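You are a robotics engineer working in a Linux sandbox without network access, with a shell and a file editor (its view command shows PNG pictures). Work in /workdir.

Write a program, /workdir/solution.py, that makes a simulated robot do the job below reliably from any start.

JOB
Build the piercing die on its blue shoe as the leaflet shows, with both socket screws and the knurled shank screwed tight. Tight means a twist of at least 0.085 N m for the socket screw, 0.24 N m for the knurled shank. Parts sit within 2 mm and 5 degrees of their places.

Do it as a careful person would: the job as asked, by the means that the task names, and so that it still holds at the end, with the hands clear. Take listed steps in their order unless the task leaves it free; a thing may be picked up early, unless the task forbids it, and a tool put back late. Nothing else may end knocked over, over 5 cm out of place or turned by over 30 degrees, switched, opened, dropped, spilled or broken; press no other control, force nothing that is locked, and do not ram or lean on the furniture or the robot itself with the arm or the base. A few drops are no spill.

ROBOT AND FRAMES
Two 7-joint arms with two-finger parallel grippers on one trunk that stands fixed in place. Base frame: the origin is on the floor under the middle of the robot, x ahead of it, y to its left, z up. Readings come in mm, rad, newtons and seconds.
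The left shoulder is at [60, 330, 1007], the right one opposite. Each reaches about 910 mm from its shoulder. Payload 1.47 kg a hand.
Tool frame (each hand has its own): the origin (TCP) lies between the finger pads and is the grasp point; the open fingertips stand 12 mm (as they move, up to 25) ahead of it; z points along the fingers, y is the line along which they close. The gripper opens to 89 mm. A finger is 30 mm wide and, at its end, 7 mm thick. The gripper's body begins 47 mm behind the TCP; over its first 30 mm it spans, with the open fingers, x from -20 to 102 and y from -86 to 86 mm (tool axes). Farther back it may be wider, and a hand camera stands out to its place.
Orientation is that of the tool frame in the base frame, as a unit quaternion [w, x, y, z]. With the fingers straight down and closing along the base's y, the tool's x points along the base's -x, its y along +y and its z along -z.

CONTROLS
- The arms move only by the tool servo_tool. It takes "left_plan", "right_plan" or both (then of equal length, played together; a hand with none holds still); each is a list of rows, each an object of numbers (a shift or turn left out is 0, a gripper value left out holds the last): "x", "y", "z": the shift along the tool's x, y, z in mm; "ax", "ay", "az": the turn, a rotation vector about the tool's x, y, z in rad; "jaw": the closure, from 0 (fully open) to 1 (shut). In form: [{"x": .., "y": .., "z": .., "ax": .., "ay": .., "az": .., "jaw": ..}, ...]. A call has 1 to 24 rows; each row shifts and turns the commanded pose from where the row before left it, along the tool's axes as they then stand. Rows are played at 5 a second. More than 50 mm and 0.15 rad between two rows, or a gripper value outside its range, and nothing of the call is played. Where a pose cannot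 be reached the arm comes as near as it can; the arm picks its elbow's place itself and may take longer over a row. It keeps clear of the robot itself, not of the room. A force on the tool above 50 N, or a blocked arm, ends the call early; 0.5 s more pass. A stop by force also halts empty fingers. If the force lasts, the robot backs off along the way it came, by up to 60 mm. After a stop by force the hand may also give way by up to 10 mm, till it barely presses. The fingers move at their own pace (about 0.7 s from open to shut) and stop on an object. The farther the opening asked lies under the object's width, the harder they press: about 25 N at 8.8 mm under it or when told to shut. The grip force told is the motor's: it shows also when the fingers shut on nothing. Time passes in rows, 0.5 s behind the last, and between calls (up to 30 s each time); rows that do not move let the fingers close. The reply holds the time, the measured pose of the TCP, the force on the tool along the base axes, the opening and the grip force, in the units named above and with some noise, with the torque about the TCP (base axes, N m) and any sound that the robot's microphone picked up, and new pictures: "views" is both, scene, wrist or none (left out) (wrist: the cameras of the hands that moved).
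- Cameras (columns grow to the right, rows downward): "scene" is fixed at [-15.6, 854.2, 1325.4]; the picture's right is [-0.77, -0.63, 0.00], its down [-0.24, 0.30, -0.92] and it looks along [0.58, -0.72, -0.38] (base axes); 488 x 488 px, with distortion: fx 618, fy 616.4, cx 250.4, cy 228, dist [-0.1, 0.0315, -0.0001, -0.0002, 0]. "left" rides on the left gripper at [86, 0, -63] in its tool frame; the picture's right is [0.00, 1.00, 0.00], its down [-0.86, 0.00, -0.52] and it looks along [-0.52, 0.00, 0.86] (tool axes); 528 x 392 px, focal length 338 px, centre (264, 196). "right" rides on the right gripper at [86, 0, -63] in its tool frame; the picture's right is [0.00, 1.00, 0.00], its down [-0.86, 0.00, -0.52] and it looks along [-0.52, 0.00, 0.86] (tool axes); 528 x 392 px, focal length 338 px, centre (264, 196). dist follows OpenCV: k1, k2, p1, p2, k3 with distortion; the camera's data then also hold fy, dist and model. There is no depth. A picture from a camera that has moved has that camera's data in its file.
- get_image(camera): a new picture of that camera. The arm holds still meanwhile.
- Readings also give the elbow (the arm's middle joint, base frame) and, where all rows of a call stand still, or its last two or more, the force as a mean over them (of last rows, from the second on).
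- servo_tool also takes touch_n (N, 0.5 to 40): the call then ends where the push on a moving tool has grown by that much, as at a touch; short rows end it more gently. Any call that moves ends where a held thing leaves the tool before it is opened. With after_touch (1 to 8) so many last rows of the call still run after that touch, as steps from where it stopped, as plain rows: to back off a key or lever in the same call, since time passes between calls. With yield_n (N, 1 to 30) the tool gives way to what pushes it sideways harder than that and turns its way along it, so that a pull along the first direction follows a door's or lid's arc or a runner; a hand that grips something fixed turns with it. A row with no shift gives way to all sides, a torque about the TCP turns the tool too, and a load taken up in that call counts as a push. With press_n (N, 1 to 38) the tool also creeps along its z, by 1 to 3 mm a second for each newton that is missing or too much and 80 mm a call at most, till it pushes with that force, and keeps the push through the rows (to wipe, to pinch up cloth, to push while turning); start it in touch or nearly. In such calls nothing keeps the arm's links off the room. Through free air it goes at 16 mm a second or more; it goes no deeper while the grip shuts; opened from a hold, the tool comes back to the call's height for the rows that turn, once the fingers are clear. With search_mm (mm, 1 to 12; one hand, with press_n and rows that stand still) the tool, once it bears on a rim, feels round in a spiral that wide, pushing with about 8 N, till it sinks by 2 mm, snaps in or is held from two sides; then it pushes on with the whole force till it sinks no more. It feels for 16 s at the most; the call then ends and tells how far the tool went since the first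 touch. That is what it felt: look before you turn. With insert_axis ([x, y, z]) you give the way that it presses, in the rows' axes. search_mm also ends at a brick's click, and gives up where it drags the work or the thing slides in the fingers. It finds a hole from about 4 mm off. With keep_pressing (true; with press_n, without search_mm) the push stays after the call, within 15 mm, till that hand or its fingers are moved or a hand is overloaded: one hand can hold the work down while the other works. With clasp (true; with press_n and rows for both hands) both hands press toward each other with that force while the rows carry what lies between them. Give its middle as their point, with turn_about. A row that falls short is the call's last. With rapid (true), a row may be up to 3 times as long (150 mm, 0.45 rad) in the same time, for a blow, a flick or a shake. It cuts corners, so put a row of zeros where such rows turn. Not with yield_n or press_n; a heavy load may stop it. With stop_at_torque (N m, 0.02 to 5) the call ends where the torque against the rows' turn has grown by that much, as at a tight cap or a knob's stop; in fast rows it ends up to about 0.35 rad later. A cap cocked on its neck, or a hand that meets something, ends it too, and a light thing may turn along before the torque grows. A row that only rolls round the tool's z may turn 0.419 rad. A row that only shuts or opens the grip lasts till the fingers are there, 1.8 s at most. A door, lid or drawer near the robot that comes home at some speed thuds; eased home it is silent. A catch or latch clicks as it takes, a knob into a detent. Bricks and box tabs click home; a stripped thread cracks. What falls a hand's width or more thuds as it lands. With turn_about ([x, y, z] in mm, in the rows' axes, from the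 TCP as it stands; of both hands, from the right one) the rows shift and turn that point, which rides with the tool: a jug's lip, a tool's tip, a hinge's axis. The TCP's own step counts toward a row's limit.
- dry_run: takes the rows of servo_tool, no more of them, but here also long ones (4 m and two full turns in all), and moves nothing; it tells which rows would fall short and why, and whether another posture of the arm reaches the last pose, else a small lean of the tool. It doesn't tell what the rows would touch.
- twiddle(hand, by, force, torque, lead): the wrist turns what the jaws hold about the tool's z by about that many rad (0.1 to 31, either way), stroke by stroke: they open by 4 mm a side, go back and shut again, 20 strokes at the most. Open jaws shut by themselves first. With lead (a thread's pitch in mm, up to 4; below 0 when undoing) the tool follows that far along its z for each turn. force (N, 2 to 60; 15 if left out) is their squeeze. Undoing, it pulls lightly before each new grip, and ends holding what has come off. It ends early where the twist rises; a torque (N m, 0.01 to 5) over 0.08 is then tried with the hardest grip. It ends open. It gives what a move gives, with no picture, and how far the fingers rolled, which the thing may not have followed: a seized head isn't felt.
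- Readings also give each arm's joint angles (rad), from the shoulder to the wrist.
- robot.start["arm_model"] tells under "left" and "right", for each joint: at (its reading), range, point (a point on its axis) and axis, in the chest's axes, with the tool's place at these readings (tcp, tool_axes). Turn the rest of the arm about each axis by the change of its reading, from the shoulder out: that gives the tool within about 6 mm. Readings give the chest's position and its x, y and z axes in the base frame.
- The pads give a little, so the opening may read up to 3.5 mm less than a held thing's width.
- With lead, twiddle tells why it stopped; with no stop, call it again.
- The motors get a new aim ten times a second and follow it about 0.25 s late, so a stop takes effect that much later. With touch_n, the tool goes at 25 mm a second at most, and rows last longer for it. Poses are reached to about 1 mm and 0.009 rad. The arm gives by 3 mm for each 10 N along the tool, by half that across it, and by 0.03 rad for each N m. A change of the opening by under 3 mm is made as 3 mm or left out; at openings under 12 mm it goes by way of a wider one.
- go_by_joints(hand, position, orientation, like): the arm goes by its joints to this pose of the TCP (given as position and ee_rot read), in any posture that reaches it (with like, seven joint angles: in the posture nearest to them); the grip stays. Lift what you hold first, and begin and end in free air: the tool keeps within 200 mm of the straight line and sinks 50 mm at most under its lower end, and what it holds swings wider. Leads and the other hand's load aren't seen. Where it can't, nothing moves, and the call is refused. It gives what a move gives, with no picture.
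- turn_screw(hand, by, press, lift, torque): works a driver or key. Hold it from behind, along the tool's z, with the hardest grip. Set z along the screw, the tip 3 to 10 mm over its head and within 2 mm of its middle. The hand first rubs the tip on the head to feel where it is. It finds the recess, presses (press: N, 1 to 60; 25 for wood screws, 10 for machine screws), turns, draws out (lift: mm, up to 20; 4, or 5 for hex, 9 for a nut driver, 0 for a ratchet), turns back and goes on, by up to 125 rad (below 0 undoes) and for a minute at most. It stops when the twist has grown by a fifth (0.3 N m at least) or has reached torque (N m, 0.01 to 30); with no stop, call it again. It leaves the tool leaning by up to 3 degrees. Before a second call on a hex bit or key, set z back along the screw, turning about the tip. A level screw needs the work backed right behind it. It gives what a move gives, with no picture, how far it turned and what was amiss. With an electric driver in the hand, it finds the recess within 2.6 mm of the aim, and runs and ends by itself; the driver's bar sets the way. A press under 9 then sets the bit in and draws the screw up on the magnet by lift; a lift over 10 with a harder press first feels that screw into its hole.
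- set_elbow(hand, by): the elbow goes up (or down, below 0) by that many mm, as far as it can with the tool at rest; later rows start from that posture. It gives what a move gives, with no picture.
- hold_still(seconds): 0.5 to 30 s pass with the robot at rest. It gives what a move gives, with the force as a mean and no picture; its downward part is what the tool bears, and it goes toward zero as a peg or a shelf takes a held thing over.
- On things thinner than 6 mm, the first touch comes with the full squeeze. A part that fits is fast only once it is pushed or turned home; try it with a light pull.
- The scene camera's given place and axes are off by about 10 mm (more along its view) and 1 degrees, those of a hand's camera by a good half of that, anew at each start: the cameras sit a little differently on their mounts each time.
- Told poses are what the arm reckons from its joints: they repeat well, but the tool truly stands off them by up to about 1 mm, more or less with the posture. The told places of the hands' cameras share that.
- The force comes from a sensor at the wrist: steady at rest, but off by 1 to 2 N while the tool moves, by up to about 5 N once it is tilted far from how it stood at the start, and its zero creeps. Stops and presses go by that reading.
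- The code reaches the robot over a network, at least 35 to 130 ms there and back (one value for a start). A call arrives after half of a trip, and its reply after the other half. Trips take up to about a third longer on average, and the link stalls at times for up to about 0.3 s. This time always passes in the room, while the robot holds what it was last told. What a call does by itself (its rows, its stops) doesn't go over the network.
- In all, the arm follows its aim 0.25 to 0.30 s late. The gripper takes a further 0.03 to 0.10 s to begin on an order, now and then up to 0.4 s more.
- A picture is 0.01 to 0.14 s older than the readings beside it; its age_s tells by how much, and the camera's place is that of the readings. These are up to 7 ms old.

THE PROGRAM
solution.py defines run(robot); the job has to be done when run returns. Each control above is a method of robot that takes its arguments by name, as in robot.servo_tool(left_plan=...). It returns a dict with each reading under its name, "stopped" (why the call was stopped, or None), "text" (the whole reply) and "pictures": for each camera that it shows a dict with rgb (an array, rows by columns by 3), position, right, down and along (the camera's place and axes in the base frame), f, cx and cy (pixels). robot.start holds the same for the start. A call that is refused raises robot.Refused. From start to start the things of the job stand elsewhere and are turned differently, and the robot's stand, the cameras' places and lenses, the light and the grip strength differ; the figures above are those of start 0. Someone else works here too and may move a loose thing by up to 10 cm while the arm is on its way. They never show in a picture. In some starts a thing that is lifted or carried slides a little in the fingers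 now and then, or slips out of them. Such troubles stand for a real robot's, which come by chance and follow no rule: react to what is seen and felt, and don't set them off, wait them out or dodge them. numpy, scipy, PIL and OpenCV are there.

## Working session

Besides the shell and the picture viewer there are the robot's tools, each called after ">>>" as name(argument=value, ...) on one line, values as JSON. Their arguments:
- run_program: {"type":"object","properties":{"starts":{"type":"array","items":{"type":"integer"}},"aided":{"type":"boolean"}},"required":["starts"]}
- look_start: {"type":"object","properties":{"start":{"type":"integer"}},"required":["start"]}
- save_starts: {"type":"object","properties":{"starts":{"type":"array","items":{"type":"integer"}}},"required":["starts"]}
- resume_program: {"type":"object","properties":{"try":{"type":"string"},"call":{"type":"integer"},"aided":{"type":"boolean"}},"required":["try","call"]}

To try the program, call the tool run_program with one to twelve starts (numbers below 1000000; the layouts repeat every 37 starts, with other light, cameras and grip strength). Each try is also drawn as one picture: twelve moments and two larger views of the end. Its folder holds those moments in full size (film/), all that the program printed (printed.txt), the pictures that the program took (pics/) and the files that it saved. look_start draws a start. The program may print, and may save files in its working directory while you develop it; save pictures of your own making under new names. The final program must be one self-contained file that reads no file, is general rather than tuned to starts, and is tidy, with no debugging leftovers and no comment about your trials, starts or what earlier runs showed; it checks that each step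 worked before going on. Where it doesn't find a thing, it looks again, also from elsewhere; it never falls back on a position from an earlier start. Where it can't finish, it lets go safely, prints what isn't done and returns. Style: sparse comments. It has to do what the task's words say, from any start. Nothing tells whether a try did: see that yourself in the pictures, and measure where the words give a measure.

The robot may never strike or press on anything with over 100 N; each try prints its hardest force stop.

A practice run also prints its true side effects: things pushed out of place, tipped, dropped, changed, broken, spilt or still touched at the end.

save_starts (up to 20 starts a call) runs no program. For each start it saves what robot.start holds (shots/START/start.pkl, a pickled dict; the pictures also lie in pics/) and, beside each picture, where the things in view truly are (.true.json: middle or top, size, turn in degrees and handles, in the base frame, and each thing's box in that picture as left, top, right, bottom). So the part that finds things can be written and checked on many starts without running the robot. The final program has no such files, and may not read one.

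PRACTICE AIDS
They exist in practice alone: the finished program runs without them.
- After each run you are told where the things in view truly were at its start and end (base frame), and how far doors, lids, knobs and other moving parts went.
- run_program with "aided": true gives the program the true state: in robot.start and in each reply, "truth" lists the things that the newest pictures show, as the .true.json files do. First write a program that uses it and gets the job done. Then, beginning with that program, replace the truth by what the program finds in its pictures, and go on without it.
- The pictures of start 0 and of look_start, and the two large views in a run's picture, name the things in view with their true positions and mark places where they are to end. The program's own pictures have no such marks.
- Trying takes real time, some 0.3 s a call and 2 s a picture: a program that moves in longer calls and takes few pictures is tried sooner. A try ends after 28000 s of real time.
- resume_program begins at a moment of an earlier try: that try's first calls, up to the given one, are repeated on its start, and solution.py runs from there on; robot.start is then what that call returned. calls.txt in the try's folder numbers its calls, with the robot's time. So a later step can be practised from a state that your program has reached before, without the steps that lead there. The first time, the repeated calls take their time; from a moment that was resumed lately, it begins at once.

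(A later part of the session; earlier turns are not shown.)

```bash
cd /workdir/dev; cp -r src src_v5; cat src/50_job.py
```

```text
# ---------------------------------------------------------------- taking and putting

class Grip:
    """How a kind of part is held: its width between the fingers; when it stands, how deep they go below its top
    and the tilts to choose from; when it lies, how far from its top they meet it."""

    def __init__(self, width, depth, tilts, lying=None):
        self.width, self.depth, self.tilts, self.lying = width, depth, tilts, lying


GRIPS = {
    "dowel": Grip(8, 21, (25, 32, 40), 6),
    "die block": Grip(48, 12.5, (10, 18, 25, 32)),
    "bush": Grip(16, 8, (8, 14, 20, 28), 2),
    "stripper": Grip(48, 10, (10, 18, 25, 32)),
    "screw": Grip(10, 10, (12, 20, 28, 35), 4),
    "pillar": Grip(18, 40, (25, 32, 40), 42),
    "spring": Grip(26.5, 26, (40, 32, 25), 18),
    "punch plate": Grip(46, 8.7, (26, 32)),
    "punch": Grip(14, 9, (12, 20, 28, 35), 3),
    "backing plate": Grip(46, 6.8, (20, 26, 14)),
    "shank": Grip(25, 26, (25, 32), 12),
    "rest": Grip(12, 7.5, (35, 45, 55, 25)),
}


def grasp_from_top(shape, width, tilt, depth, cross=None):
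    """The tool's pose in a part's frame: the axis leaves the fingertips `cross` off their middle,
    and they end `depth` below the top."""
    R, tip = pointing(0, tilt), fingertip(width)
    p = -R @ [-min(9.0, tilt / 2) if cross is None else cross, 0, tip]
    p[2] = shape.height - depth - (R @ [-12.5, 0, tip - 2.5])[2] + 2.5
    return p, R


def grasp_from_side(shape, width, tilt, beyond, below_top):
    """The tool's pose in a part's frame: the fingertips reach `beyond` the axis and meet it `below_top`."""
    R, tip = pointing(0, tilt), fingertip(width)
    p = np.array([beyond - 2.5 - (R @ [12.5, 0, tip - 2.5])[0], 0, 0])
    heights = np.arange(-60, 40, 0.25)
    axis = (heights[:, None] * UP - p) @ R
    p[2] = shape.height - below_top - heights[(abs(axis[:, 0]) < 15) & (axis[:, 2] < tip) & (axis[:, 2] > -15)].mean()
    return p, R


def grasps(part):
    """Yields a cost, the tool's pose in the part's frame, and the part turned in each way that looks the same."""
    grip = GRIPS[part.kind]
    if not part.lying:
        turned = [part.moved(R=part.R @ spin(k)) for k in range(0, 360, 180 if part.shape.slabs else 15)]
        aside = [0, part.shape.slabs[-1][4] if part.shape.slabs else 0, 0]
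        for (k, tilt), (cost, share) in product(enumerate(grip.tilts), ((0, 1), (9, 0.65))):
            p, R = grasp_from_top(part.shape, grip.width, tilt, share * grip.depth)
            yield 0.7 * k + cost, (p + aside, R), turned
        return
    ends = [part, part.flipped()] if part.kind in REVERSIBLE else [part]
    ends = [end.moved(R=aligned(end.axis, -UP)) for end in ends]
    for tilt in (36, 30, 55, 62, 45, 75, 90):
        for cost, beyond, below_top in ((0, 4, grip.lying), (1, -0.9, grip.lying), (9, -0.9, 1.5 * grip.lying + 3)):
            p, R = grasp_from_side(part.shape, grip.width, tilt, min(grip.width / 2 + beyond, 12), below_top)
            for roll in (0, 180):
                yield cost, (p, R @ spin(roll)), ends


def tip_pose(point, R):
    """The pose at which the lower corner of the shut fingertips rests on a point."""
    return point + UP * 2.5 - R @ [-12.5, 0, fingertip(0) - 2.5], R


def footholds(part):
    """Yields ways to set the fingertips on top of a part: a cost, the tool's pose and the opening."""
    shape, spots, tilts = part.shape, [(0, part.top)], (8, 18, 28, 38, 50)
    if shape.slabs:
        length, width, _, top, _ = shape.slabs[0]
        spots = [(6 * math.hypot(u, v), part.at(u * length, v * width, top))
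                 for u, v in product((0, -0.2, 0.2, -0.4, 0.4), (0, -0.25, 0.25))]
    elif part.lying:
        radius, z0, z1 = shape.body
        spots, crest = [], radius * unit(UP - part.axis[2] * part.axis)
        for u in (0, -0.3, 0.3):
            centre = part.at(0, 0, z0 + (0.5 + u) * (z1 - z0))
            spots.append((6 * abs(u) + 1, centre + crest))
            # Fingers that straddle the part keep it from rolling.
            for aside, tilt, roll in product((0, 180), tilts, (0, -0.2, 0.2, -0.38, 0.38)):
                p, R = tip_pose(0.75 * crest, pointing(bearing(part.axis) + aside, tilt))
                turn = rot(roll * part.axis)
                yield 6 * abs(u) + 4 * abs(roll), (centre + turn @ p, turn @ R), 1.3 * radius
    for (cost, spot), heading, tilt in product(spots, range(-120, 121, 15), tilts):
        askew = abs(wrap(heading - bearing(part.axis), 180)) * part.lying
        if askew < 55:
            yield cost + askew / 20, tip_pose(spot, pointing(heading, tilt)), 0


class Place:
    """Where a part is to go. It may be turned by any of `turns`, first meets something `entry` above its place,
    and may be let go up to `drop` above it, so that the fingers keep off the surface at height `floor`."""

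    def __init__(self, part, turns, floor, entry, drop):
        self.part, self.turns, self.floor, self.entry, self.drop = part, turns, floor, entry, drop


class Hands(Bench):
    def merit(self, arm, p, R, width, points):
        """Rates a pose by its room and its spare reach, also at the height of travel."""
        reach = min(arm.spare_reach(p, R), arm.spare_reach([p[0], p[1], max(p[2] + 30, self.z + 175)], R) + 4)
        wrist = arm.wrist(p, R)[1]
        if (reach < 3 or abs(arm.roll(p, R)) > 150 or p[2] - hand_hang(R, width) < self.z + 0.3
                or min(p[1] * arm.sign, wrist[1] * arm.sign) < -270 or wrist[2] < self.z + 62
                or any(distance(p, q) < 6 and np.linalg.norm(rotvec(R.T @ S)) < 0.09 for q, S in self.vain)):
            return min(reach, 0) - 20
        room = arm.clearance(p, R, width, points)
        if room < 0.8:
            return max(room, -10) - 3
        return min(reach / 2, room - 0.5, 10) - abs(arm.roll(p, R)) / 120 + 1

    def seat(self, part):
        built = [self.shoe, *self.built]
        floor = float(Relief([other for other in built if other.shape.slabs], self.z).height(part.p))
        entry = float(Relief(built, self.z).height(np.vstack([part.cloud(), part.p])).max() - part.p[2])
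        return Place(part, range(0, 360, 180 if part.shape.slabs else 15), floor, entry, max(entry - 5, 1))

    def free_places(self, part):
        """Places on the bare bench at which a part can be taken anew."""
        relief = Relief(self.things(part), self.z)
        points = np.array([[x, y, self.z] for x in range(560, 780, 20) for y in range(-540, 460, 20)], float)
        for arm in self.arms:
            cost = (np.linalg.norm(points - part.p, axis=1) + np.linalg.norm(points - arm.shoulder, axis=1)) / 15
            p = points[np.argmax(np.minimum(relief.room(points), 70 + part.shape.radius) - cost)]
            clouds = {k: Part(part.kind, p, spin(k)).cloud() for k in range(0, 360, 15)}
            turns = [k for k, cloud in clouds.items() if relief.room(cloud).min() > 8 and cloud[:, 0].min() > 500]
            if turns and (part.kind not in ("screw", "shank") or not part.lying):
                yield Place(Part(part.kind, p), turns, self.z, 0, 12)
            for aside in () if part.shape.slabs else (-35, 0, 35):
                axis = spin(arm.radial(p) + aside) @ [-1, 0, 0]
                lying = Part(part.kind, p - axis * part.shape.height / 2, aligned(axis, -UP))
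                yield Place(lying.settled(self.z), (0,), self.z, 0, 10)

    def taking(self, arm, part, grasp, turned, points):
        width = GRIPS[part.kind].width + 6
        ways = [0, 40 * part.axis] if part.lean > 5 and not part.lying else [0]
        return max(((min(self.merit(arm, one.at(*grasp[0]) + way, one.R @ grasp[1], width, points) for way in ways), one)
                    for one in turned), key=lambda option: option[0])

    def ease(self, part, points, arms=None):
        """The merit of the best grasp of a part."""
        return max(self.taking(arm, part, grasp, turned, points)[0] - cost / 3
                   for arm in arms or self.arms for cost, grasp, turned in grasps(part))

    def putting(self, arm, held, place, points):
        """The merit and the tool's pose for putting a held part in its place, and how early it has to be let go."""
        width, options = GRIPS[held.kind].width + 7, []
        for k in place.turns:
            R = spin(k) @ place.part.R @ held.R.T
            p = place.part.p - R @ held.p
            early = max(0.0, place.floor + 1.1 + hand_hang(R, width - 7) - p[2])
            merit = -30
            if early <= place.drop + 2.5 * bool(arm.held):
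                merit = self.merit(arm, p + UP * early, R, width, points)
            if arm.held and np.linalg.norm(rotvec(arm.R.T @ R)) < 0.13:
                merit += 1.5
            options.append((merit - early / 8, p, R, early))
        return max(options, key=lambda option: option[0])

    def plan(self, part, places):
        """The best way to take a part and put it in one of the places: arm, grasp, turned part and place."""
        points = self.cloud(part)
        best = (-np.inf, None)
        for cost, grasp, turned in grasps(part):
            held = Part(part.kind, -grasp[1].T @ grasp[0], grasp[1].T)
            for arm in self.arms if best[0] < 22 - cost else ():
                take, one = self.taking(arm, part, grasp, turned, points)
                for place in places if take > 0 else ():
                    put = self.putting(arm, held, place, points)[0]
                    merit = min(take, put) + 0.1 * (take + put) - cost + 0.3 * (not arm.parked)
                    merit += 8 * (place.part.lean < 1)
                    if put > -1 and merit > best[0] and arm.natural(one.at(*grasp[0]), one.R @ grasp[1]) is not None:
                        best = (merit, (arm, grasp, one, place), cost, round(take, 1), round(put, 1))
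        log("plan", part.kind, *([best[1][0].side, round(math.degrees(math.acos(-best[1][1][1][2, 2]))), round(heading_of(best[1][2].R @ best[1][1][1])), *best[2:]] if best[1] else ["none"]))
        return best[1]

    def take(self, arm, part, grasp, turned, sure=False):
        """Looks at a part from close by and picks it up. Returns whether that worked."""
        grip, points = GRIPS[part.kind], self.cloud(part)
        clear, way_up = (grip.width + 4, UP) if part.lying else (grip.depth, part.axis)
        planned = p, R = turned.at(*grasp[0]), turned.R @ grasp[1]
        above, wide = p + way_up * (clear + (40 if part.shape.slabs else 22)), max(grip.width + 22, 34)
        self.travel(arm, above, R, wide if arm.clearance(above, R, wide, points) > 2 else grip.width + 6, look=True)
        view, seen = arm.view(), turned
        sigma = FLAT if part.shape.slabs else [0.3, 0.3, 0, 0, 0, 0.01] if part.lying else UPRIGHT
        for reaches in ((9, 6, 4), (3, 2, 1.5, 1.5))[part.lying:]:
            seen = fit(seen, [view], sigma, reaches, self.things(part))
        log("seen", part.kind, seen.p - turned.p, round(wrap(seen.yaw - turned.yaw), 2), "score", round(seen.score, 2), view, seen)
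        if seen.score < (0.15 if part.lying else 0.35):
            if not sure:
                return False
            seen = turned
        p, R = seen.at(*grasp[0]), seen.R @ grasp[1]
        slack = 12 if arm.clearance(p, R, grip.width + 12, points) > 3 else 6
        if arm.approach(p + way_up * (clear + 3), R, np.zeros(3), grip.width + slack, tolerance=slack / 8):
            arm.follow(([*(arm.p - way_up * (clear + 3))[:2], p[2]], arm.R), step=8, touch_n=7)
        if arm.p[2] < p[2] + 2:
            arm.go(0, {}, free=False)
            log("shut", arm.width, arm.read("grasp_force"), arm.read("ft_force"), arm.pose()[0] - p)
            if abs(arm.width - grip.width) < 2.5:
                arm.hold(seen)
                arm.held.p[1], arm.held.R = -(grasp[1].T @ grasp[0])[1], grasp[1].T
                self.forget(part)
                arm.go((arm.p + way_up * 24, arm.R), step=8, settle=0)
                return True
            arm.let_go(max(arm.width + 6, grip.width + slack))
        log("vain", arm.pose()[0] - p)
        self.vain.append(planned)
        return False

    def escapes(self, part):
        """Shifts that take a part past its neighbours to where it is easier to grasp, the best first."""
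        relief, points, cloud = Relief(self.things(part), self.z), self.cloud(part), part.cloud()
        options = []
        for turn in range(0, 360, 30):
            shifts = np.arange(0, 170, 10)[:, None] * spin(turn + (bearing(part.axis) if part.lying else part.yaw))[:, 0]
            clouds = cloud + shifts[:, None]
            room = relief.room(clouds)
            bumps = ((relief.height(clouds) > cloud[:, 2] + 3) & (room < -2)).sum(1)
            for n in (2, 4, 6, 9, 12, 16):
                x = clouds[n, :, 0]
                if (bumps[:n + 1].max() > bumps[0] + 2 or x.min() < min(500, cloud[:, 0].min())
                        or x.max() > max(915, cloud[:, 0].max())):
                    break
                there = part.moved(part.p + shifts[n])
                ease = self.ease(there.settled(self.z) if room[n].min() > 0 else there, points)
                far = min(distance(there.middle[:2], arm.shoulder[:2]) for arm in self.arms)
                cost = max(far - 680, 0) / 2 + n + 12 * (part.lying and turn % 180 > 0)
                options.append((10 * np.clip(ease, 0, 6) + min(room[n].min(), 45) - cost, shifts[n]))
        return [shift for _, shift in sorted(options, key=lambda option: -option[0])]

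    def slider(self, part, shifts):
        """The first of the shifts for which a hand has room, with the arm, its first pose and its opening."""
        points, sink = self.cloud(part), UP * (part.middle - part.settled(self.z).middle)
        starts = [(cost, self.merit(arm, *pose, opening, points), arm, pose, opening)
                  for arm in self.arms for cost, pose, opening in footholds(part)]
        starts = [start[2:] for start in sorted(starts, key=lambda start: start[0] - start[1]) if start[1] > 0]
        for shift in shifts:
            rolls = part.lying and abs(unit(shift) @ unit(level(part.axis))) < 0.95
            for arm, (p, R), opening in [start for start in starts if start[-1] or not rolls][:60]:
                if all(self.merit(arm, p + k * shift - sink * (k == 1), R, opening, points) > 0
                       for k in (0.2, 0.4, 0.6, 0.8, 1)):
                    return shift, arm, p, R, opening
        raise Trouble(f"there is no room to take the {part.kind}")

    def slide(self, part, shifts=None):
        """Drags a part under the fingertips out of a spot where it cannot be grasped. Returns where to look for it."""
        shift, arm, p, R, opening = self.slider(part, shifts or self.escapes(part))
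        log("slide", part.kind, arm.side, shift, opening, round(heading_of(R)), round(math.degrees(math.acos(-R[2, 2]))))
        self.travel(arm, p + UP * 25, R, opening)
        zero = arm.read("ft_force")[2]
        if not arm.follow((p - UP * 8, R), step=4, touch_n=4, free=False) and arm.p[2] < p[2] + 8:
            arm.press(10 + zero, {}, {}, (arm.p + shift, arm.R), {}, step=8)
        log("slid", arm.pose()[0] - p, arm.read("ft_force"), zero)
        self.vain.append((p, R))
        arm.rise(30, step=10)
        return part.middle + level(arm.p - p)

    def check_hold(self, arm, view):
        """Corrects the held part's pose for any sliding in the fingers."""
        p, R = arm.pose()
        axes = aligned(UP, np.cross(UP, R[:, 1]))
        load = seen = arm.load()
        tips = load.kind != "bush"
        for slide, reaches in ((5, (9, 6, 4, 3)), (1, (2, 1.5, 1.5))):
            seen = fit(seen, [view], [0.3 * tips, 0, slide, 0, 0.04 * tips, 0], reaches, axes=axes,
                       pivot=p + R @ [-5, 0, 17])
        log("inhand", axes.T @ (seen.p - load.p), np.degrees(rotvec(axes.T @ seen.R @ load.R.T @ axes))[1], round(seen.score, 2), view, seen)
        if seen.score > 0.4:
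            arm.hold(seen)

    def check_die(self, arm, view):
        """Moves the die to where this hand's camera sees it. Returns whether it is seen."""
        hidden = self.loose + ([arm.load()] if arm.held else [])
        for reaches in ((5, 3, 2, 1.5, 1.5), (16, 12, 8, 5, 3, 2, 1.5)):
            shoe = fit(self.shoe, [view], [2, 2, 1, 0, 0, 0.01], reaches, hidden, riders=self.built)
            log("die", shoe.p - self.shoe.p, round(shoe.yaw - self.shoe.yaw, 2), "score", round(shoe.score, 2), view, shoe)
            if shoe.score > (0.4 if distance(shoe.p, self.shoe.p) < 1.2 else 0.55):
                self.shift(self.shoe, shoe)
                return True
        return False

    def set_down(self, arm, place):
        """Puts the held part on the bare bench."""
        _, p, R, early = self.putting(arm, arm.held, place, self.cloud())
        self.travel(arm, p + UP * (early + 20), R)
        arm.follow((p + UP * (early or -3), R), step=5, touch_n=5, free=False)
        arm.dropped = arm.load()
        arm.let_go(arm.width + 12)
        arm.rise(40, step=15)

    def unload(self, arm):
        if arm.held:
            points, places = self.cloud(), list(self.free_places(arm.load()))
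            if not places:
                raise Trouble(f"there is no room to put the {arm.held.kind} down")
            self.set_down(arm, max(places, key=lambda place: self.putting(arm, arm.held, place, points)[0]))

    def hover(self, arm, place):
        """Carries the held part over its seat, and looks at both. Returns whether the die was seen."""
        _, p, R, _ = self.putting(arm, arm.held, place, self.cloud())
        hides_die = arm.held.shape.radius > 90
        aside = spin(heading_of(R)) @ [-70, 0, 0] * hides_die
        self.travel(arm, p + aside + UP * (place.entry + 22), R, look=True)
        view = arm.view()
        self.check_hold(arm, view)
        return self.check_die(arm, view)

    def insert(self, arm, place, proud):
        """Lowers the held part into its seat, where it may stay `proud`, and lets go.

        Returns how far it was left to drop.
        """
        seat = place.part
        for search in (4, 7):
            if not self.hover(arm, place):
                self.track(self.shoe, self.look_round(self.shoe.top))
                self.hover(arm, place)
            merit, p, R, early = self.putting(arm, arm.held, place, self.cloud())
            if merit < -5:
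                raise Trouble(f"the {seat.kind} is held badly")
            if distance(p[:2], arm.p[:2]) > 20:
                arm.go((p + UP * (place.entry + 18), R), step=20)
            arm.approach(p + UP * (place.entry + 3), R, arm.held.p)
            log("above", arm.load().p - seat.p, "entry", round(place.entry, 1), "early", round(early, 1), "merit", round(merit, 1))
            arm.follow(([*arm.p[:2], p[2] + (early if early > 1 else -3)], arm.R), step=6, touch_n=9, free=False)
            log("down", arm.load().p - seat.p, arm.read("ft_force"))
            allowed = seat.p[2] + min(max(early, proud) + 2.5, place.entry - 1)
            if arm.load().p[2] > allowed:
                arm.press(14, {}, {}, search_mm=search)
                log("search", arm.load().p - seat.p, arm.read("ft_force"))
            left = arm.load().p[2] - seat.p[2]
            if arm.load().p[2] <= allowed:
                arm.let_go(arm.width + 7)
                return left
            arm.rise(place.entry + 8 - left, step=10)
        raise Trouble(f"the {seat.kind} does not go in")

    def press_home(self, arm, seat, above, force):
        """Pushes a part down with the shut fingertips. Returns how far its top then stands proud."""
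        p, R = tip_pose(seat.top, pointing(heading_of(arm.R), max(12.0, math.degrees(math.acos(-arm.R[2, 2])))))
        arm.go((np.array([*arm.p[:2], p[2] + above + 5]), arm.R), 0, (p + UP * (above + 5), R), {}, step=15)
        arm.follow((arm.p - UP * (above + 10), arm.R), step=4, touch_n=7, free=False)
        log("pressed", arm.pose()[0] - p, arm.read("ft_force"))
        if arm.pose()[0][2] > p[2] + 1.2:
            arm.press(force, {}, {}, search_mm=2)
            log("wiggled", arm.pose()[0] - p, arm.read("ft_force"))
        return arm.pose()[0][2] - p[2]

    def straighten(self, arm, seat, proud, side):
        """Pinches a part that is stuck askew, lifts it a little and lets it drop again."""
        width, points = GRIPS[seat.kind].width, self.cloud()
        stuck = seat.moved(seat.p + UP * proud)
        grasp = grasp_from_top(seat.shape, width, 10, min(proud - 1, 6), -7)
        aside = side * min(self.stroke_range(arm, stuck, grasp, points), 45)
        p, R = self.stroke(arm, stuck, grasp, aside, aside)[0]
        arm.rise(15, width + 7, step=15, settle=0)
        self.move(arm, p + UP * 14, R)
        arm.follow((p, R), step=4, touch_n=7)
        arm.go(0, {}, (arm.p + UP * 1.5, arm.R), {}, width + 7, {}, free=False)
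        log("straightened", truth(seat.kind))

    def drive_home(self, arm, seat, above):
        for force, side in ((14, 1), (22, -1), (28, 0), (28, None)):
            proud = self.press_home(arm, seat, above, force)
            if proud < 1.5:
                return
            if proud > 3 and side is not None:
                self.straighten(arm, seat, proud, side)
            above = proud + 2
        arm.dropped = seat.moved(seat.p + UP * proud)
        raise Trouble(f"the {seat.kind} does not go home")

    def check_seated(self, arm, seat):
        """Backs away and looks whether a part stands in its seat."""
        arm.rise(max(seat.top[2] + 18 + hand_hang(arm.R, arm.width) - arm.p[2], 5), step=15, settle=0)
        arm.go(max(GRIPS[seat.kind].width + 22, 44), look=True)
        view = arm.view()
        seen = fit(seat, [view], [0.5, 0.5, 3, 0, 0, 0], (6, 4, 2.5, 1.5), self.things())
        log("sits", seen.p - seat.p, round(seen.score, 2), truth(seat.kind), view, seen)
        if seen.score < 0.2:
            arm.dropped = seat.moved()
            raise Trouble(f"the {seat.kind} is not in its seat")

    @staticmethod
    def stroke(arm, part, grasp, first, last, step=7.5, lift=0.0):
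        """Poses on an arc round a part, between two angles from the radial (degrees)."""
        angles = arm.radial(part.p) + np.linspace(first, last, int(abs(last - first) / step) + 2)
        return [(part.p + spin(angle) @ grasp[0] + UP * lift, spin(angle) @ grasp[1]) for angle in angles]

    def stroke_range(self, arm, part, grasp, points):
        """How far to either side of the radial a hand can swing round a part, in degrees."""
        half = 0
        while half < 90 and all(arm.spare_reach(p + UP * 40, R) > 3
                                and arm.clearance(p, R, GRIPS[part.kind].width + 7, points) > 1
                                for p, R in self.stroke(arm, part, grasp, -half - 7.5, half + 7.5, 360)):
            half += 7.5
        return half

    def tighten(self, part, thread):
        """Screws a part down with the fingers until the torque stops two strokes in a row at their start."""
        width, points = GRIPS[part.kind].width, self.cloud(part)
        options = [(self.stroke_range(arm, part, grasp, points), arm, grasp) for arm in self.arms for grasp in
                   (grasp_from_top(part.shape, width, tilt, thread.depth, -0.6 * tilt) for tilt in thread.tilts)]
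        half, arm, grasp = max(options, key=lambda option: option[0])
        log("strokes", arm.side, half, round(math.degrees(math.acos(-grasp[1][2, 2]))))
        if half < 15:
            raise Trouble(f"there is no room to turn the {part.kind}")

        def arc(*angles, **options):
            return self.stroke(arm, part, grasp, *angles, **options)

        self.travel(arm, *arc(0, 0, lift=thread.depth + 26)[0], width + 24, look=True)
        self.check_die(arm, arm.view())
        arm.go(width + 8, *arc(0, half, lift=thread.depth + 16), settle=0)
        if not arm.follow(arc(half, half)[0], step=8, touch_n=7):
            raise Trouble(f"the fingers met something beside the {part.kind}")
        stops, slow = 0, part.turns > 0
        for _ in range(int(9 * 180 / half) + 4):
            # Weak fingers slide round a tight head before they reach the full torque.
            torque = thread.torque if part.turns < thread.turns + 1.2 else thread.least
            arm.follow(0, *arc(half, -half, 7.6 if slow else 15)[1:], free=False, settle=0, stop_at_torque=torque,
                       **({} if slow else {"rapid": True}))
            at = wrap(heading_of(arm.R) - arm.radial(part.p))
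            log("stroke", arm.width, arm.read("ft_force"), round(half - at), round(part.turns, 1), torque, arm.stopped_by("torque grew"), truth(part.kind))
            if not arm.stopped_by("left the tool") and abs(arm.width - width) > 2.5:
                arm.let_go(width + 8)
                raise Trouble(f"the {part.kind} is not between the fingers")
            stopped = arm.stopped_by("torque grew")
            stops = stops + 1 if stopped and slow and half - at < 40 else 0
            slow = slow or stopped
            part.turns += (half - at) / 360 * (not stops)
            if stops == 2:
                dev_torque(arm, arc, half, width, torque, part.kind)
                arm.let_go(width + 7)
                arm.rise(thread.depth + 15, step=15, settle=0)
                return
            arm.go(width + 7, {}, *arc(at, half, 20)[1:], rapid=True)
        raise Trouble(f"the {part.kind} does not get tight")
```

```bash
cd /workdir/dev; cat src/60_tow.py src/70_job.py; cat hooks.py plain.py modes.py lg.py core.py show.py
```

```text
# ---------------------------------------------------------------- the long plates

LONG_PLATES = ("punch plate", "backing plate")
HOLE, PLATE_END, BAR = 85.0, 105.0, 63.0


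def hook_pose(point, heading):
    """The pose at which the shut fingertips' corner hangs in the pillar hole that opens at the point."""
    R = pointing(heading, 45)
    return point - UP * 6.4 - R @ [-15, 0, fingertip(0)], R


def underside(bar, u):
    """The height of a plate's underside at u along it, while the rest's outer bar is at `bar` along it."""
    return REST_HEIGHT * (PLATE_END - u) / (PLATE_END - bar) if bar > -PLATE_END else 0.0


class Towing(Hands):
    """The long plates lie beyond the reach of a grasp, so they are first drawn to the free bench beside the racks
    with a fingertip in a pillar hole. `end` is 1 for the outer hole and -1 for the inner one, which pushes."""

    def nearest_rest(self, p):
        return min((part for part in self.loose if part.kind == "rest"), key=lambda rest: distance(rest.p, p),
                   default=None)

    def rest_under(self, plate):
        rest = self.nearest_rest(plate.p)
        raised = plate.middle[2] - plate.shape.height / 2 > self.z + 2.5
        return rest if rest and raised and (abs((rest.p - plate.p) @ plate.R)[:2] < [175, 45]).all() else None

    def bar(self, plate):
        """Where along the plate the outer bar of its rest is."""
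        rest = self.rest_under(plate)
        return BAR + (rest.p - plate.p)[:2] @ unit(plate.R[:2, 0]) if rest else -2 * PLATE_END

    def trails(self, plate, end):
        """Yields paths of the hole, each with the plate's directions along it for two ways of trailing."""
        side = np.sign(plate.R[1, 0])
        s = np.arange(0, 430 if end > 0 else 150, 10.0)
        shapes = (product((-45, -28, -14, 0, 10, 20, 32), (50, 110, 170, 230), (0, 30, 60)) if end > 0
                  else product((-8, 0, 8), [999], [0]))
        for veer, run, bend in shapes:
            angles = np.radians(plate.yaw + side * ((bend + veer) * np.clip((s - run) / 90, 0, 1) - veer))
            steps = 10 * np.stack([np.cos(angles), np.sin(angles), 0 * s], 1)
            path = plate.at(HOLE * end, 0, 0) * [1, 1, 0] + np.cumsum(steps, 0) - steps[0]
            along = [np.tile(unit(plate.R[:, 0] * [1, 1, 0]), (2, 1))]
            for step in steps[1:]:
                along.append(unit(along[-1] * [[130], [190]] + end * step))
            yield path, np.array(along)

    def best_drag(self, arm, plate, source, end):
        """The margin, the poses of the hook and the plate's last pose for the best way to drag it."""
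        rest = self.rest_under(plate)
        relief, points = Relief(self.things(source, rest), self.z), self.cloud(source)
        outline = rectangle(210, 46, 0, 3, 8)[:, :3]
        first_bar, back, options = self.bar(plate), max(925, plate.cloud()[:, 0].max() + 12), []
        for path, along in self.trails(plate, end):
            middles = path[:, None] - end * HOLE * along
            rim = (middles[:, :, None] + along[:, :, None] * outline[:, :1]
                   + np.cross(UP, along)[:, :, None] * outline[:, 1:2])
            room = np.min([relief.room(rim), back - rim[..., 0], 610 - abs(rim[..., 1] - self.shoe.p[1])], (0, 2, 3))
            # Where the plate starts in a tight spot, it only must not get into a tighter one.
            tight = np.logical_and.accumulate((room < 6) & (room > room[0] - 3))
            room = np.minimum.accumulate(np.maximum(room, np.maximum(10 - 5 * np.arange(len(path)), 4 * tight)))
            bars = first_bar - np.cumsum([0, *(np.diff(middles[:, 0], axis=0) * along[1:, 0]).sum(1)])
            for n in range(3, len(path), 3 if end > 0 else 2):
                if room[n] > 1 and not tight[n] and (bars[n] < -135 if end > 0 else bars[n] > -88 and abs(bars[n]) > 12):
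                    last = plate.moved(middles[n].mean(0) + UP * self.z, spin(bearing(along[n].sum(0))))
                    if end < 0:
                        last.p[2] += underside(min(bars[n], 0), 0)
                        last.R = last.R @ rot([0, (bars[n] < 0) * REST_HEIGHT / (PLATE_END - bars[n]), 0])
                    margin = min(room[n], 10)
                    if end > 0:
                        margin = min(margin, self.ease(last, points, [arm]))
                    bonus = min(room[n], 25) / 8 - n / 12 - 1.5 * np.linalg.norm(unit(path[1] - path[0]) - along[0, 0])
                    options.append((margin, bonus, path[:n + 1], bars[:n + 1], last))
        best = (-np.inf, -np.inf, None, None)
        for margin, bonus, path, bars, last in sorted(options, key=lambda option: -option[0] - option[1])[:24]:
            if margin + bonus <= best[0] + best[1] or best[0] > 9:
                break
            # The hook tips the plate off the bar before it would tip by itself.
            tipped = np.clip(((38 if end > 0 else -10) - bars) / 25, 0, 1)
            heights = [REST_HEIGHT + share * (underside(min(bar, 13), HOLE * end) - REST_HEIGHT)
                       for bar, share in zip(bars, tipped)]
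            holes = path + UP * (self.z + plate.shape.height + np.array(heights))[:, None]
            holes[0] = plate.at(HOLE * end, 0, plate.shape.height)
            ways = [[hook_pose(hole, arm.radial(holes[0]) + aside) for hole in holes] for aside in range(-60, 61, 12)]
            hand, poses = max(((min(self.merit(arm, *pose, 0, points) for pose in way[::3] + way[-1:]), way)
                               for way in ways), key=lambda option: option[0])
            margin = min(margin, hand)
            if end < 0 and margin > 0 and margin + bonus > best[0] + best[1]:
                margin = min(margin, self.best_drag(arm, last, source, 1)[0])
            if margin + bonus > best[0] + best[1]:
                best = (margin, bonus, poses, last)
        return best[0], best[2], best[3]

    def pull(self, arm, poses, on_rest, zero):
        """Draws the hooked plate along. A hard push at first tips it over the bar, so that the rest stays behind."""
        poses = [(np.array([*p[:2], arm.p[2]]), R) for p, R in poses]
        for force, step, part in ((20 if on_rest else 5, 4, poses[1:8]), (5, 10.5, poses[8:])):
            for first in range(0, len(part), 16):
                stretch = [(np.array([*p[:2], arm.p[2]]), R) for p, R in part[first:first + 16]]
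                done = arm.press(force + zero, *[{}] * (3 * (step == 4)), *stretch, step=step)
                log("pulled", done, arm.pose()[0] - stretch[-1][0], arm.read("ft_force"))
                if not done:
                    return

    def tow(self, plate):
        """Drags a plate once toward where it can be grasped. Returns where to look for it, or None if it can't."""
        arm, rest = self.nearer_arm(plate.p), self.rest_under(plate)
        outward = plate if plate.R[1, 0] * arm.sign > 0 else plate.moved(R=plate.R @ spin(180))
        end, (margin, poses, last) = 1, self.best_drag(arm, outward, plate, 1)
        if margin < 7:
            other = (outward, -1) if rest else (outward.moved(R=outward.R @ spin(180)), 1)
            drag = self.best_drag(arm, other[0], plate, other[1])
            if drag[0] > margin + 1:
                (outward, end), (margin, poses, last) = other, drag
        if margin < 0:
            return None
        log("tow", plate.kind, end, round(margin, 1), len(poses), round(heading_of(poses[0][1])), last.p, round(last.yaw))
        p, R = poses[0]
        self.travel(arm, p + UP * 55, R, OPEN, look=True)
        view, seen = arm.view(), outward
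        for reaches in ((9, 6, 4), (3, 2, 1.5, 1.5)):
            seen = fit(seen, [view], FLAT, reaches, self.things(plate))
        shift = seen.at(HOLE * end, 0, 0) - outward.at(HOLE * end, 0, 0)
        log("hole", shift, round(seen.score, 2), view, seen)
        if seen.score < 0.5:
            return plate.middle
        arm.go(0, {}, {}, (p + shift + UP * 13, R), step=20, settle=2)
        zero = arm.read("ft_force")[2]
        arm.follow((p + shift - UP * 5, R), step=3, touch_n=4, free=False)
        log("hooked", arm.pose()[0] - p - shift, arm.read("ft_force"), zero)
        near = plate.middle
        if arm.pose()[0][2] < p[2] + 3.5:
            shift = arm.pose()[0] - p
            poses = [(q + shift, R) for q, _ in poses]
            if end > 0:
                self.pull(arm, poses, bool(rest), zero)
            else:
                arm.follow(*poses[1:], touch_n=20, free=False)
            near = last.middle + level(arm.p - poses[-1][0])
        arm.rise(35, step=8)
        return near

    def bring_within_reach(self, kind):
        plate, stuck = self.locate(kind), False
        for _ in range(7):
            if self.ease(plate, self.cloud(plate)) > 1.5:
                return plate
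            before, rest = plate, self.rest_under(plate)
            self.astray += [home for home in self.homes if rest and self.nearest_rest(home.p) is rest]
            near = None if stuck and not rest else self.tow(plate)
            plate = self.find_anew(plate, self.slide(plate) if near is None else near)
            stuck = not stuck and distance(plate.p, before.p) < 5
            if rest and plate.p[2] > self.z + 2.5:
                # The rest still bears the plate, so it cannot be far from the plate's middle.
                leeway = 60 if plate.lean < 2 else 165
                along = (rest.p - plate.p) @ plate.R[:, 0]
                rest.p = rest.p + level(plate.R[:, 0]) * (np.clip(along, -leeway, leeway) - along)
        raise Trouble(f"the {kind} cannot be brought within reach")

    def put_back(self, home):
        """Looks whether a rest came along with its plate, and if so carries it back."""
        for _ in range(3):
            rest = self.nearest_rest(home.p)
            try:
                rest = self.find_anew(rest)
            except Trouble:
                self.loose.append(rest)
                raise
            log("rest", rest.p - home.p, round(wrap(rest.yaw - home.yaw, 180)))
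            if distance(rest.p, home.p) < 40 and abs(wrap(rest.yaw - home.yaw, 180)) < 22:
                return
            places = [Place(home.moved(home.p + [dx, dy, 0], home.R @ spin(turn)), (0, 180), self.z, 0, 4)
                      for dx, dy, turn in product((0, -20), (0, -15, 15), (0, -10, 10))]
            plan = self.plan(rest, places[:1]) or self.plan(rest, places)
            if not plan:
                rest.p += level(self.slide(rest, [level(place.part.p - rest.p) for place in places]) - rest.middle)
            elif self.take(plan[0], rest, *plan[1:3], sure=True):
                self.set_down(plan[0], plan[3])
                self.loose.append(plan[0].dropped)
                plan[0].dropped = None
        raise Trouble("a plate's rest is out of place")

    def tidy_rests(self):
        for home in dict.fromkeys(self.astray):
            rest = self.nearest_rest(home.p)
            if all(self.rest_under(part) is not rest for part in self.loose if part.kind in LONG_PLATES):
                try:
                    self.put_back(home)
                    self.astray = [other for other in self.astray if other is not home]
                except Trouble as trouble:
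                    log("TROUBLE", trouble)


# ---------------------------------------------------------------- the job

# The leaflet's steps: kind, and each seat as a place on the shoe and a height over its underside.
STEPS = [
    ("dowel", [(-46, -12, 6), (46, 12, 6)]),
    ("die block", [(0, 0, 22)]),
    ("bush", [(-19, 0, 22), (19, 0, 22)]),
    ("stripper", [(0, 0, 37)]),
    ("screw", [(-46, 12, 17), (46, -12, 17)]),
    ("pillar", [(-85, 0, 6), (85, 0, 6)]),
    ("spring", [(-85, 0, 22), (85, 0, 22)]),
    ("punch plate", [(0, 0, 72)]),
    ("punch", [(-19, 0, 44), (19, 0, 44)]),
    ("backing plate", [(0, 0, 82)]),
    ("shank", [(0, 0, 75)]),
]
# How proud a threaded part stands at first and how many turns it takes; the fingers' depth and tilts;
# the torque to aim for and the least that will do, in N m.
Thread = namedtuple("Thread", "proud turns depth tilts torque least")
THREADS = {"screw": Thread(4.5, 4.1, 4.9, (10, 14), 0.125, 0.095),
           "shank": Thread(7.5, 4.1, 22, (3, 7, 12), 0.32, 0.26)}


class Job(Towing):
    def fetch(self, place):
        """Gets a part for the place into a hand; one that lies awkwardly is first moved elsewhere.

        Returns that arm, or None if the part has fallen into its place.
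        """
        kind, misses = place.part.kind, 0
        for _ in range(10):
            part = self.locate(kind)
            if distance(part.p, place.part.p) < 3 and part.lean < 3:
                self.forget(part)
                return None
            if kind in LONG_PLATES:
                part = self.bring_within_reach(kind)
            plan = misses < 3 and (self.plan(part, [place]) or self.plan(part, list(self.free_places(part))))
            if not plan:
                self.find_anew(part, self.slide(part))
                misses = 0
                continue
            arm, grasp, turned, goal = plan
            if not self.take(arm, part, grasp, turned, sure=misses > 0):
                misses = misses + 1 if distance(self.find_anew(part).middle, part.middle) < 4 else 0
            elif goal is place:
                return arm
            else:
                self.set_down(arm, goal)
        raise Trouble(f"the {kind} could not be taken")

    def install(self, seat):
        self.aim = seat
        proud = THREADS[seat.kind].proud if seat.kind in THREADS else 0.0
        place = self.seat(seat)
        for arm in self.arms:
            self.unload(arm)
        arm = self.fetch(place)
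        if arm:
            left = self.insert(arm, place, proud)
            if left > 2.5 and not proud and seat.kind != "spring":
                self.drive_home(arm, seat, left)
            self.check_seated(arm, seat)
        self.built.append(seat)
        self.vain = []

    def persist(self, action, *arguments, attempts=5):
        for left in reversed(range(attempts)):
            try:
                return action(*arguments)
            except Trouble as trouble:
                log("TROUBLE", trouble)
                if not left:
                    raise

    def build(self):
        if not dev_load(self):
            self.persist(self.survey, attempts=2)
            if dev(self): return
            # The backing plate's way out is barred once the die stands tall.
            self.persist(self.bring_within_reach, "backing plate", attempts=2)
            self.tidy_rests()
        for kind, seats in STEPS:
            if sum(p.kind == kind for p in self.built) == len(seats): continue
            for local in seats[sum(p.kind == kind for p in self.built):]:
                dev_save(self)
                self.persist(self.install, Part(kind, self.shoe.at(*local), self.shoe.R))
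            # Drawing one screw down eases the other, so each is gone over again.
            for part in self.built[-len(seats):] * len(seats) if kind in THREADS else ():
                self.persist(self.tighten, part, THREADS[kind], attempts=3)
            if kind in LONG_PLATES:
                self.tidy_rests()
            self.steps_done += 1

    def withdraw(self):
        for action, arm in product((self.unload, self.park), self.arms):
            try:
                action(arm)
            except (Trouble, self.robot.Refused) as trouble:
                print(f"The {arm.side} hand is not clear: {trouble}.")


def run(robot):
    job = Job(robot)
    try:
        job.build()
    except (Trouble, robot.Refused) as trouble:
        print(f"Stopped: {trouble}. Not done:", ", ".join(kind for kind, _ in STEPS[job.steps_done:]) + ".")
    job.withdraw()
    if job.astray:
        print("Not done: a plate's rest may be out of its place.")


# ---- development hooks
import pickle as _pickle, time as _time, traceback as _tb
np.set_printoptions(precision=2, suppress=True, linewidth=200)
_L = open("log.txt", "w")
_REC = []
_STATE = {"t": 0, "n": 0, "truth": {}}
def log(*a):
    txt = [x for x in a if not isinstance(x, (View, Part))]
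    views = [x for x in a if isinstance(x, View)]
    tag = ""
    if views:
        v = views[0]
        _REC.append(dict(tag=" ".join(str(x) for x in txt[:2])[:24], rgb=v.rgb, focal=v.focal, centre=v.centre, tool_R=v.tool_R, tcp=v.tcp, width=v.width, mount=v.mount.copy(), truth=_STATE["truth"], mat=_STATE.get("mat"),
                         parts=[(x.kind, x.p.copy(), x.R.copy()) for x in a if isinstance(x, Part)]))
        tag = "#%d" % (len(_REC) - 1)
    print("%4d %5.0f" % (_STATE["n"], _STATE["t"]), *[round(float(x), 2) if isinstance(x, float) else x for x in txt], tag, file=_L, flush=True)
_TAB = np.array([[829.0, -161.0], [879.0, -156.0], [836.0, -220.0], [858.0, -197.0], [884.0, -129.0], [817.0, -126.0], [822.0, -173.0], [861.0, -209.0], [817.0, -202.0], [844.0, -174.0], [813.0, -225.0], [820.0, -224.0], [816.0, -213.0], [800.0, -166.0], [846.0, -163.0], [870.0, -193.0], [828.0, -206.0], [853.0, -161.0], [855.0, -199.0], [840.0, -170.0], [862.0, -207.0], [821.0, -174.0], [850.0, -210.0], [865.0, -179.0], [859.0, -181.0], [872.0, -133.0], [829.0, -147.0], [853.0, -169.0], [833.0, -189.0], [867.0, -183.0], [851.0, -204.0], [824.0, -220.0], [859.0, -191.0], [837.0, -154.0], [850.0, -179.0], [849.0, -211.0], [831.0, -174.0]])
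_NAMES = {"dowel": "dowel", "die block": "die block", "bush": "bush", "stripper": "stripper", "screw": "screw", "pillar": "pillar", "spring": "spring", "punch plate": "punch plate", "punch": "piercing", "backing plate": "backing", "shank": "shank", "rest": "rest"}
def truth(kind):
    t = _STATE["truth"]
    t = t.get("things", []) if isinstance(t, dict) else t
    return "T" + str([[round(c) for c in x["centre"]] + [round(x.get("yaw", 0)), round(x.get("tilt", 0))] for x in t if _NAMES[kind] in x["name"]]).replace(" ", "")
def dev_mode(name): return _STATE.get("layout") in MODES.get(name, ())
def dev(job):
    b = [p for p in job.loose if p.kind == "backing plate"]
    _STATE["layout"] = int(np.linalg.norm(_TAB - b[0].p[:2], axis=1).argmin()) if b else -1
    _STATE["mat"] = job.mat
    log("layout", _STATE["layout"], __import__("os").getcwd())
    if dev_mode("drop"):
        job.persist(job.bring_within_reach, "backing plate", attempts=2); job.tidy_rests()
        drop_test(job); return True
    if "experiment" in globals() and not dev_mode("full"):
        experiment(job); return True
    return False
def dev_torque(arm, arc, half, width, torque, kind):
    if not dev_mode("torque"): return
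    for k in (1.3, 1.7, 2.2, 3.0):
        arm.go(width + 7, {}, *arc(wrap(heading_of(arm.R) - arm.radial(arm.p)), half, 20)[1:], rapid=True)
        arm.follow(0, *arc(half, half - 60, 4)[1:], free=False, settle=0, stop_at_torque=torque * k)
        log("TORQUE", round(torque * k, 2), arm.stopped_by("torque grew"), round(half - wrap(heading_of(arm.R) - arm.radial(arm.p))), arm.read("torque"), truth(kind))
        if not arm.stopped_by("torque grew"): break
def _state(o): return {k: v for k, v in o.__dict__.items() if k not in ("robot", "arms", "left", "right", "take", "seat", "hover")}
def _plain(x):
    if isinstance(x, Part): return ("Part", x.kind, x.p, x.R)
    if isinstance(x, Chain): return ("Chain", x.__dict__)
    if isinstance(x, list): return [_plain(v) for v in x]
    if isinstance(x, dict): return {k: _plain(v) for k, v in x.items() if k != "pictures"}
    return x
def _rich(x):
    if isinstance(x, tuple) and x and isinstance(x[0], str) and x[0] == "Part": return Part(*x[1:])
    if isinstance(x, tuple) and x and isinstance(x[0], str) and x[0] == "Chain":
        c = Chain.__new__(Chain); c.__dict__.update(x[1]); return c
    if isinstance(x, list): return [_rich(v) for v in x]
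    if isinstance(x, dict): return {k: _rich(v) for k, v in x.items()}
    return x
_SAVES = {}
def dev_save(job):
    _SAVES[_STATE["n"]] = _pickle.dumps(_plain([_state(job), _state(job.left), _state(job.right), _STATE.get("layout")]))
    _pickle.dump(_SAVES, open("saves.pkl", "wb"))
    log("SAVE", _STATE["n"], len(job.built), "joints", job.left.read("joint angles"), job.right.read("joint angles"))
def dev_load(job):
    if not RESUME: return False
    j, l, r, _STATE["layout"] = _rich(_pickle.loads(_pickle.load(open("/workdir/runs/%s/saves.pkl" % RESUME[0], "rb"))[RESUME[1]]))
    job.__dict__.update(j); job.left.__dict__.update(l); job.right.__dict__.update(r); _STATE["n"] = RESUME[1]; _STATE["mat"] = job.mat
    return True
def drop_test(job):
    """releases parts in motion during the carry"""
    rnd = np.random.default_rng(_STATE["layout"] + SEED)
    take, hover = job.take, job.hover
    counts = dict(DROPS)
    def hovering(arm, place):
        if counts.get(arm.held.kind, 0) > 0 and not _STATE.get("justdropped"):
            counts[arm.held.kind] -= 1; _STATE["justdropped"] = True
            _STATE["inject"] = (arm.side, int(rnd.integers(2, 9)), float(max(0, 1 - (arm.width + 5) / OPEN)))
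        try: return hover(arm, place)
        finally: _STATE["inject"] = None
    job.hover = hovering
    for kind, seats in STEPS:
        if kind in SKIP: continue
        for local in seats:
            _STATE["justdropped"] = False
            dev_save(job)
            try:
                job.persist(job.install, Part(kind, job.shoe.at(*local), job.shoe.R), attempts=4)
            except Trouble as t:
                log("SKIP", kind, t)
                for arm in job.arms: arm.dropped = None
        if kind in LONG_PLATES: job.tidy_rests()
class _Spy:
    def __init__(s, r):
        s._r = r; s.start = r.start; s.Refused = r.Refused
        if RESUME: s.start = {**_pickle.load(open("/workdir/shots/0/start.pkl", "rb")), **r.start}
    def __getattr__(s, k):
        f = getattr(s._r, k)
        def g(**kw):
            inj = _STATE.get("inject")
            if inj and k == "servo_tool" and inj[0] + "_plan" in kw:
                rows = kw[inj[0] + "_plan"]; n = min(inj[1], len(rows) - 1)
                rows = [dict(x) for x in rows[:n + 2]]; rows[n]["jaw"] = inj[2]
                r = f(**{inj[0] + "_plan": rows}); _STATE["inject"] = None
                log("DROP row", n, r[inj[0] + "_position"], r["stopped"])
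                r["stopped"] = "left the tool"
            else:
                r = f(**kw)
            _STATE["n"] += 1
            if "t" in r: _STATE["t"] = r["t"]
            if r.get("truth") is not None: _STATE["truth"] = r["truth"]
            ex = [l for l in r.get("text", "").split("\n") if l and not l.startswith(("stops so far", "t:", "left_", "right_", "chest", "truth")) and "joints allow" not in l and "picture" not in l[:30]]
            if ex and k != "get_image" and "changed by as much" not in ex[0] and "torque grew" not in ex[0]: log("  *", k, " | ".join(ex)[:420])
            return r
        return g
_run = run
def run(robot):
    t0 = _time.time()
    try:
        _run(_Spy(robot))
    except Exception:
        log(_tb.format_exc()); print(_tb.format_exc()[-600:])
    log("end real", _time.time() - t0, "cpu", _time.process_time())
    _pickle.dump(_REC, open("rec.pkl", "wb"))

MODES = {}
SEED = 1
RESUME = None

MODES = {}
SEED = 1
RESUME = None
def experiment(job):
    def drag(kind, part, tilt, force, way, local):
        arm = job.nearer_arm(part.p)
        point = part.middle + local; point[2] = part.cloud()[:, 2].max()
        R = pointing(arm.radial(point), tilt)
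        p, R = tip_pose(point, R)
        job.travel(arm, p + UP * 20, R, 0, look=True)
        t0 = truth(kind); zero = arm.read("ft_force")
        arm.follow((p - UP * 4, R), step=4, touch_n=4, free=False)
        q = arm.p.copy()
        ok = arm.press(force + zero[2], {}, {}, (q + way, R), step=5)
        log("DRAG", kind, tilt, force, way, ok, arm.pose()[0] - q, arm.read("ft_force") - zero)
        arm.rise(30, step=10, look=True)
        log("   ", t0, "->", truth(kind))
    L = _STATE["layout"]
    if L % 2 == 0:
        for kind, tilt, force, way in (("die block", 3, 8, [0, 25, 0]), ("die block", 20, 20, [0, -25, 0]), ("stripper", 45, 8, [0, 25, 0]), ("stripper", 20, 20, [0, -25, 0])):
            part = job.locate(kind)
            drag(kind, part, tilt, force, np.array(way, float), np.zeros(3))
            job.find_anew(part)
    else:
        for kind in ("pillar", "shank"):
            part = job.locate(kind)
            places = [pl for pl in job.free_places(part) if pl.part.lean > 30]
            arm, grasp, turned, goal = job.plan(part, places)
            job.take(arm, part, grasp, turned); job.set_down(arm, goal)
            for tilt, force, s in ((10, 6, 1), (35, 15, -1)):
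                part = job.locate(kind)
                drag(kind, part, tilt, force, level(part.axis) * 25 * s * np.sign(part.axis[0]), np.zeros(3))
                job.find_anew(part)
import sys,re
run=sys.argv[1]; a,b=(int(sys.argv[2]),int(sys.argv[3])) if len(sys.argv)>3 else (0,9999); v=int(sys.argv[4]) if len(sys.argv)>4 else 0
skip=['guess|spot |settled|hole|hooked|socket|track|untwist|inhand|die \\[|above|shut|SAVE|pulled|sits|down \\[|seen |plan |stroke |calibrate|pressed','guess|spot |untwist|SAVE|pulled|settled|socket','untwist|SAVE'][v]
for l in open(f'/workdir/runs/{run}/log.txt'):
    m=re.match(r'\s*(\d+)\s+(\d+) (.*)',l)
    if not m: print(l.rstrip()[:150]); continue
    if not a<=int(m[1])<=b: continue
    t=m[3]
    t=re.sub(r'(\| )?stops so far: \d+(, the hardest at \d+ N)?( \| )?','',t)
    t=re.sub(r'; the commanded pose.*| \(the readings.*','',t).replace('servo_tool ','').replace('slipped out of the fingers','slipped')
    if re.fullmatch(r'\s*\* (go_by_joints)?\s*',t) or (re.search(skip,t) and not t.startswith(('TROUBLE','SKIP'))): continue
    t=re.sub(r'-?\d+\.\d+',lambda k:('%.1f'%float(k[0]) if abs(float(k[0]))>=1.5 else k[0]),t); t=re.sub(r' +',' ',t)
    print(m[1],t[:150])
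import glob,pickle,sys,os
_d=os.path.dirname(os.path.abspath(__file__))
for _f in sorted(glob.glob(_d+'/src/*.py')): exec(compile(open(_f).read(),_f,'exec'))
from mont import mont
np.set_printoptions(precision=2,suppress=True,linewidth=170)
def draw(view,parts,scale=3,box=None,gamma=0.7,others=()):
    im=cv2.resize((255*(view.rgb/255)**gamma).astype('u1'),None,fx=scale,fy=scale,interpolation=cv2.INTER_CUBIC)
    for part in parts:
        e=visible_edges(part,view,[o for o in others if o is not part])
        for q in view.project(e[:,:3]@part.R.T+part.p):
            cv2.circle(im,tuple(np.round(((q+0.5)*scale-0.5)*4).astype(int)),4,(255,0,0),-1,cv2.LINE_AA,2)
    if box is not None:
        c=np.clip(view.project(box[0]),[box[1],box[2]],[528-box[1],392-box[2]]).astype(int)
        im=im[(c[1]-box[2])*scale:(c[1]+box[2])*scale,(c[0]-box[1])*scale:(c[0]+box[1])*scale]
    return im
def log(*a): pass
def recs(run):
    out=[]
    for r in pickle.load(open(f'/workdir/runs/{run}/rec.pkl','rb')):
        v=View.__new__(View); v.__dict__.update({k:r[k] for k in('rgb','focal','centre','tool_R','tcp','width','mount')})
        v.image=cv2.GaussianBlur(16*np.sqrt(v.rgb.astype(np.float32)+6),(0,0),0.6)
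        out.append((r['tag'],v,[Part(*p) for p in r['parts']]))
    return out
def truth(*a): return ''
def dev_mode(*a): return False
def dev(*a): return False
def dev_torque(*a): pass
def dev_save(*a): pass
def dev_load(*a): return False
from core import *
R=recs(sys.argv[1]); idx=eval(sys.argv[2]) if sys.argv[2]!='all' else range(len(R))
cols=int(sys.argv[3]); hw=int(sys.argv[4]); hh=int(sys.argv[5]); sc=int(sys.argv[6])
mont([draw(R[i][1],R[i][2],sc,((R[i][2][0].middle if R[i][2] else R[i][1].tcp),hw,hh),others=R[i][2]) for i in idx],cols,'/workdir/pics/a.png',1,[f'{i} {R[i][0]}' for i in idx])
```

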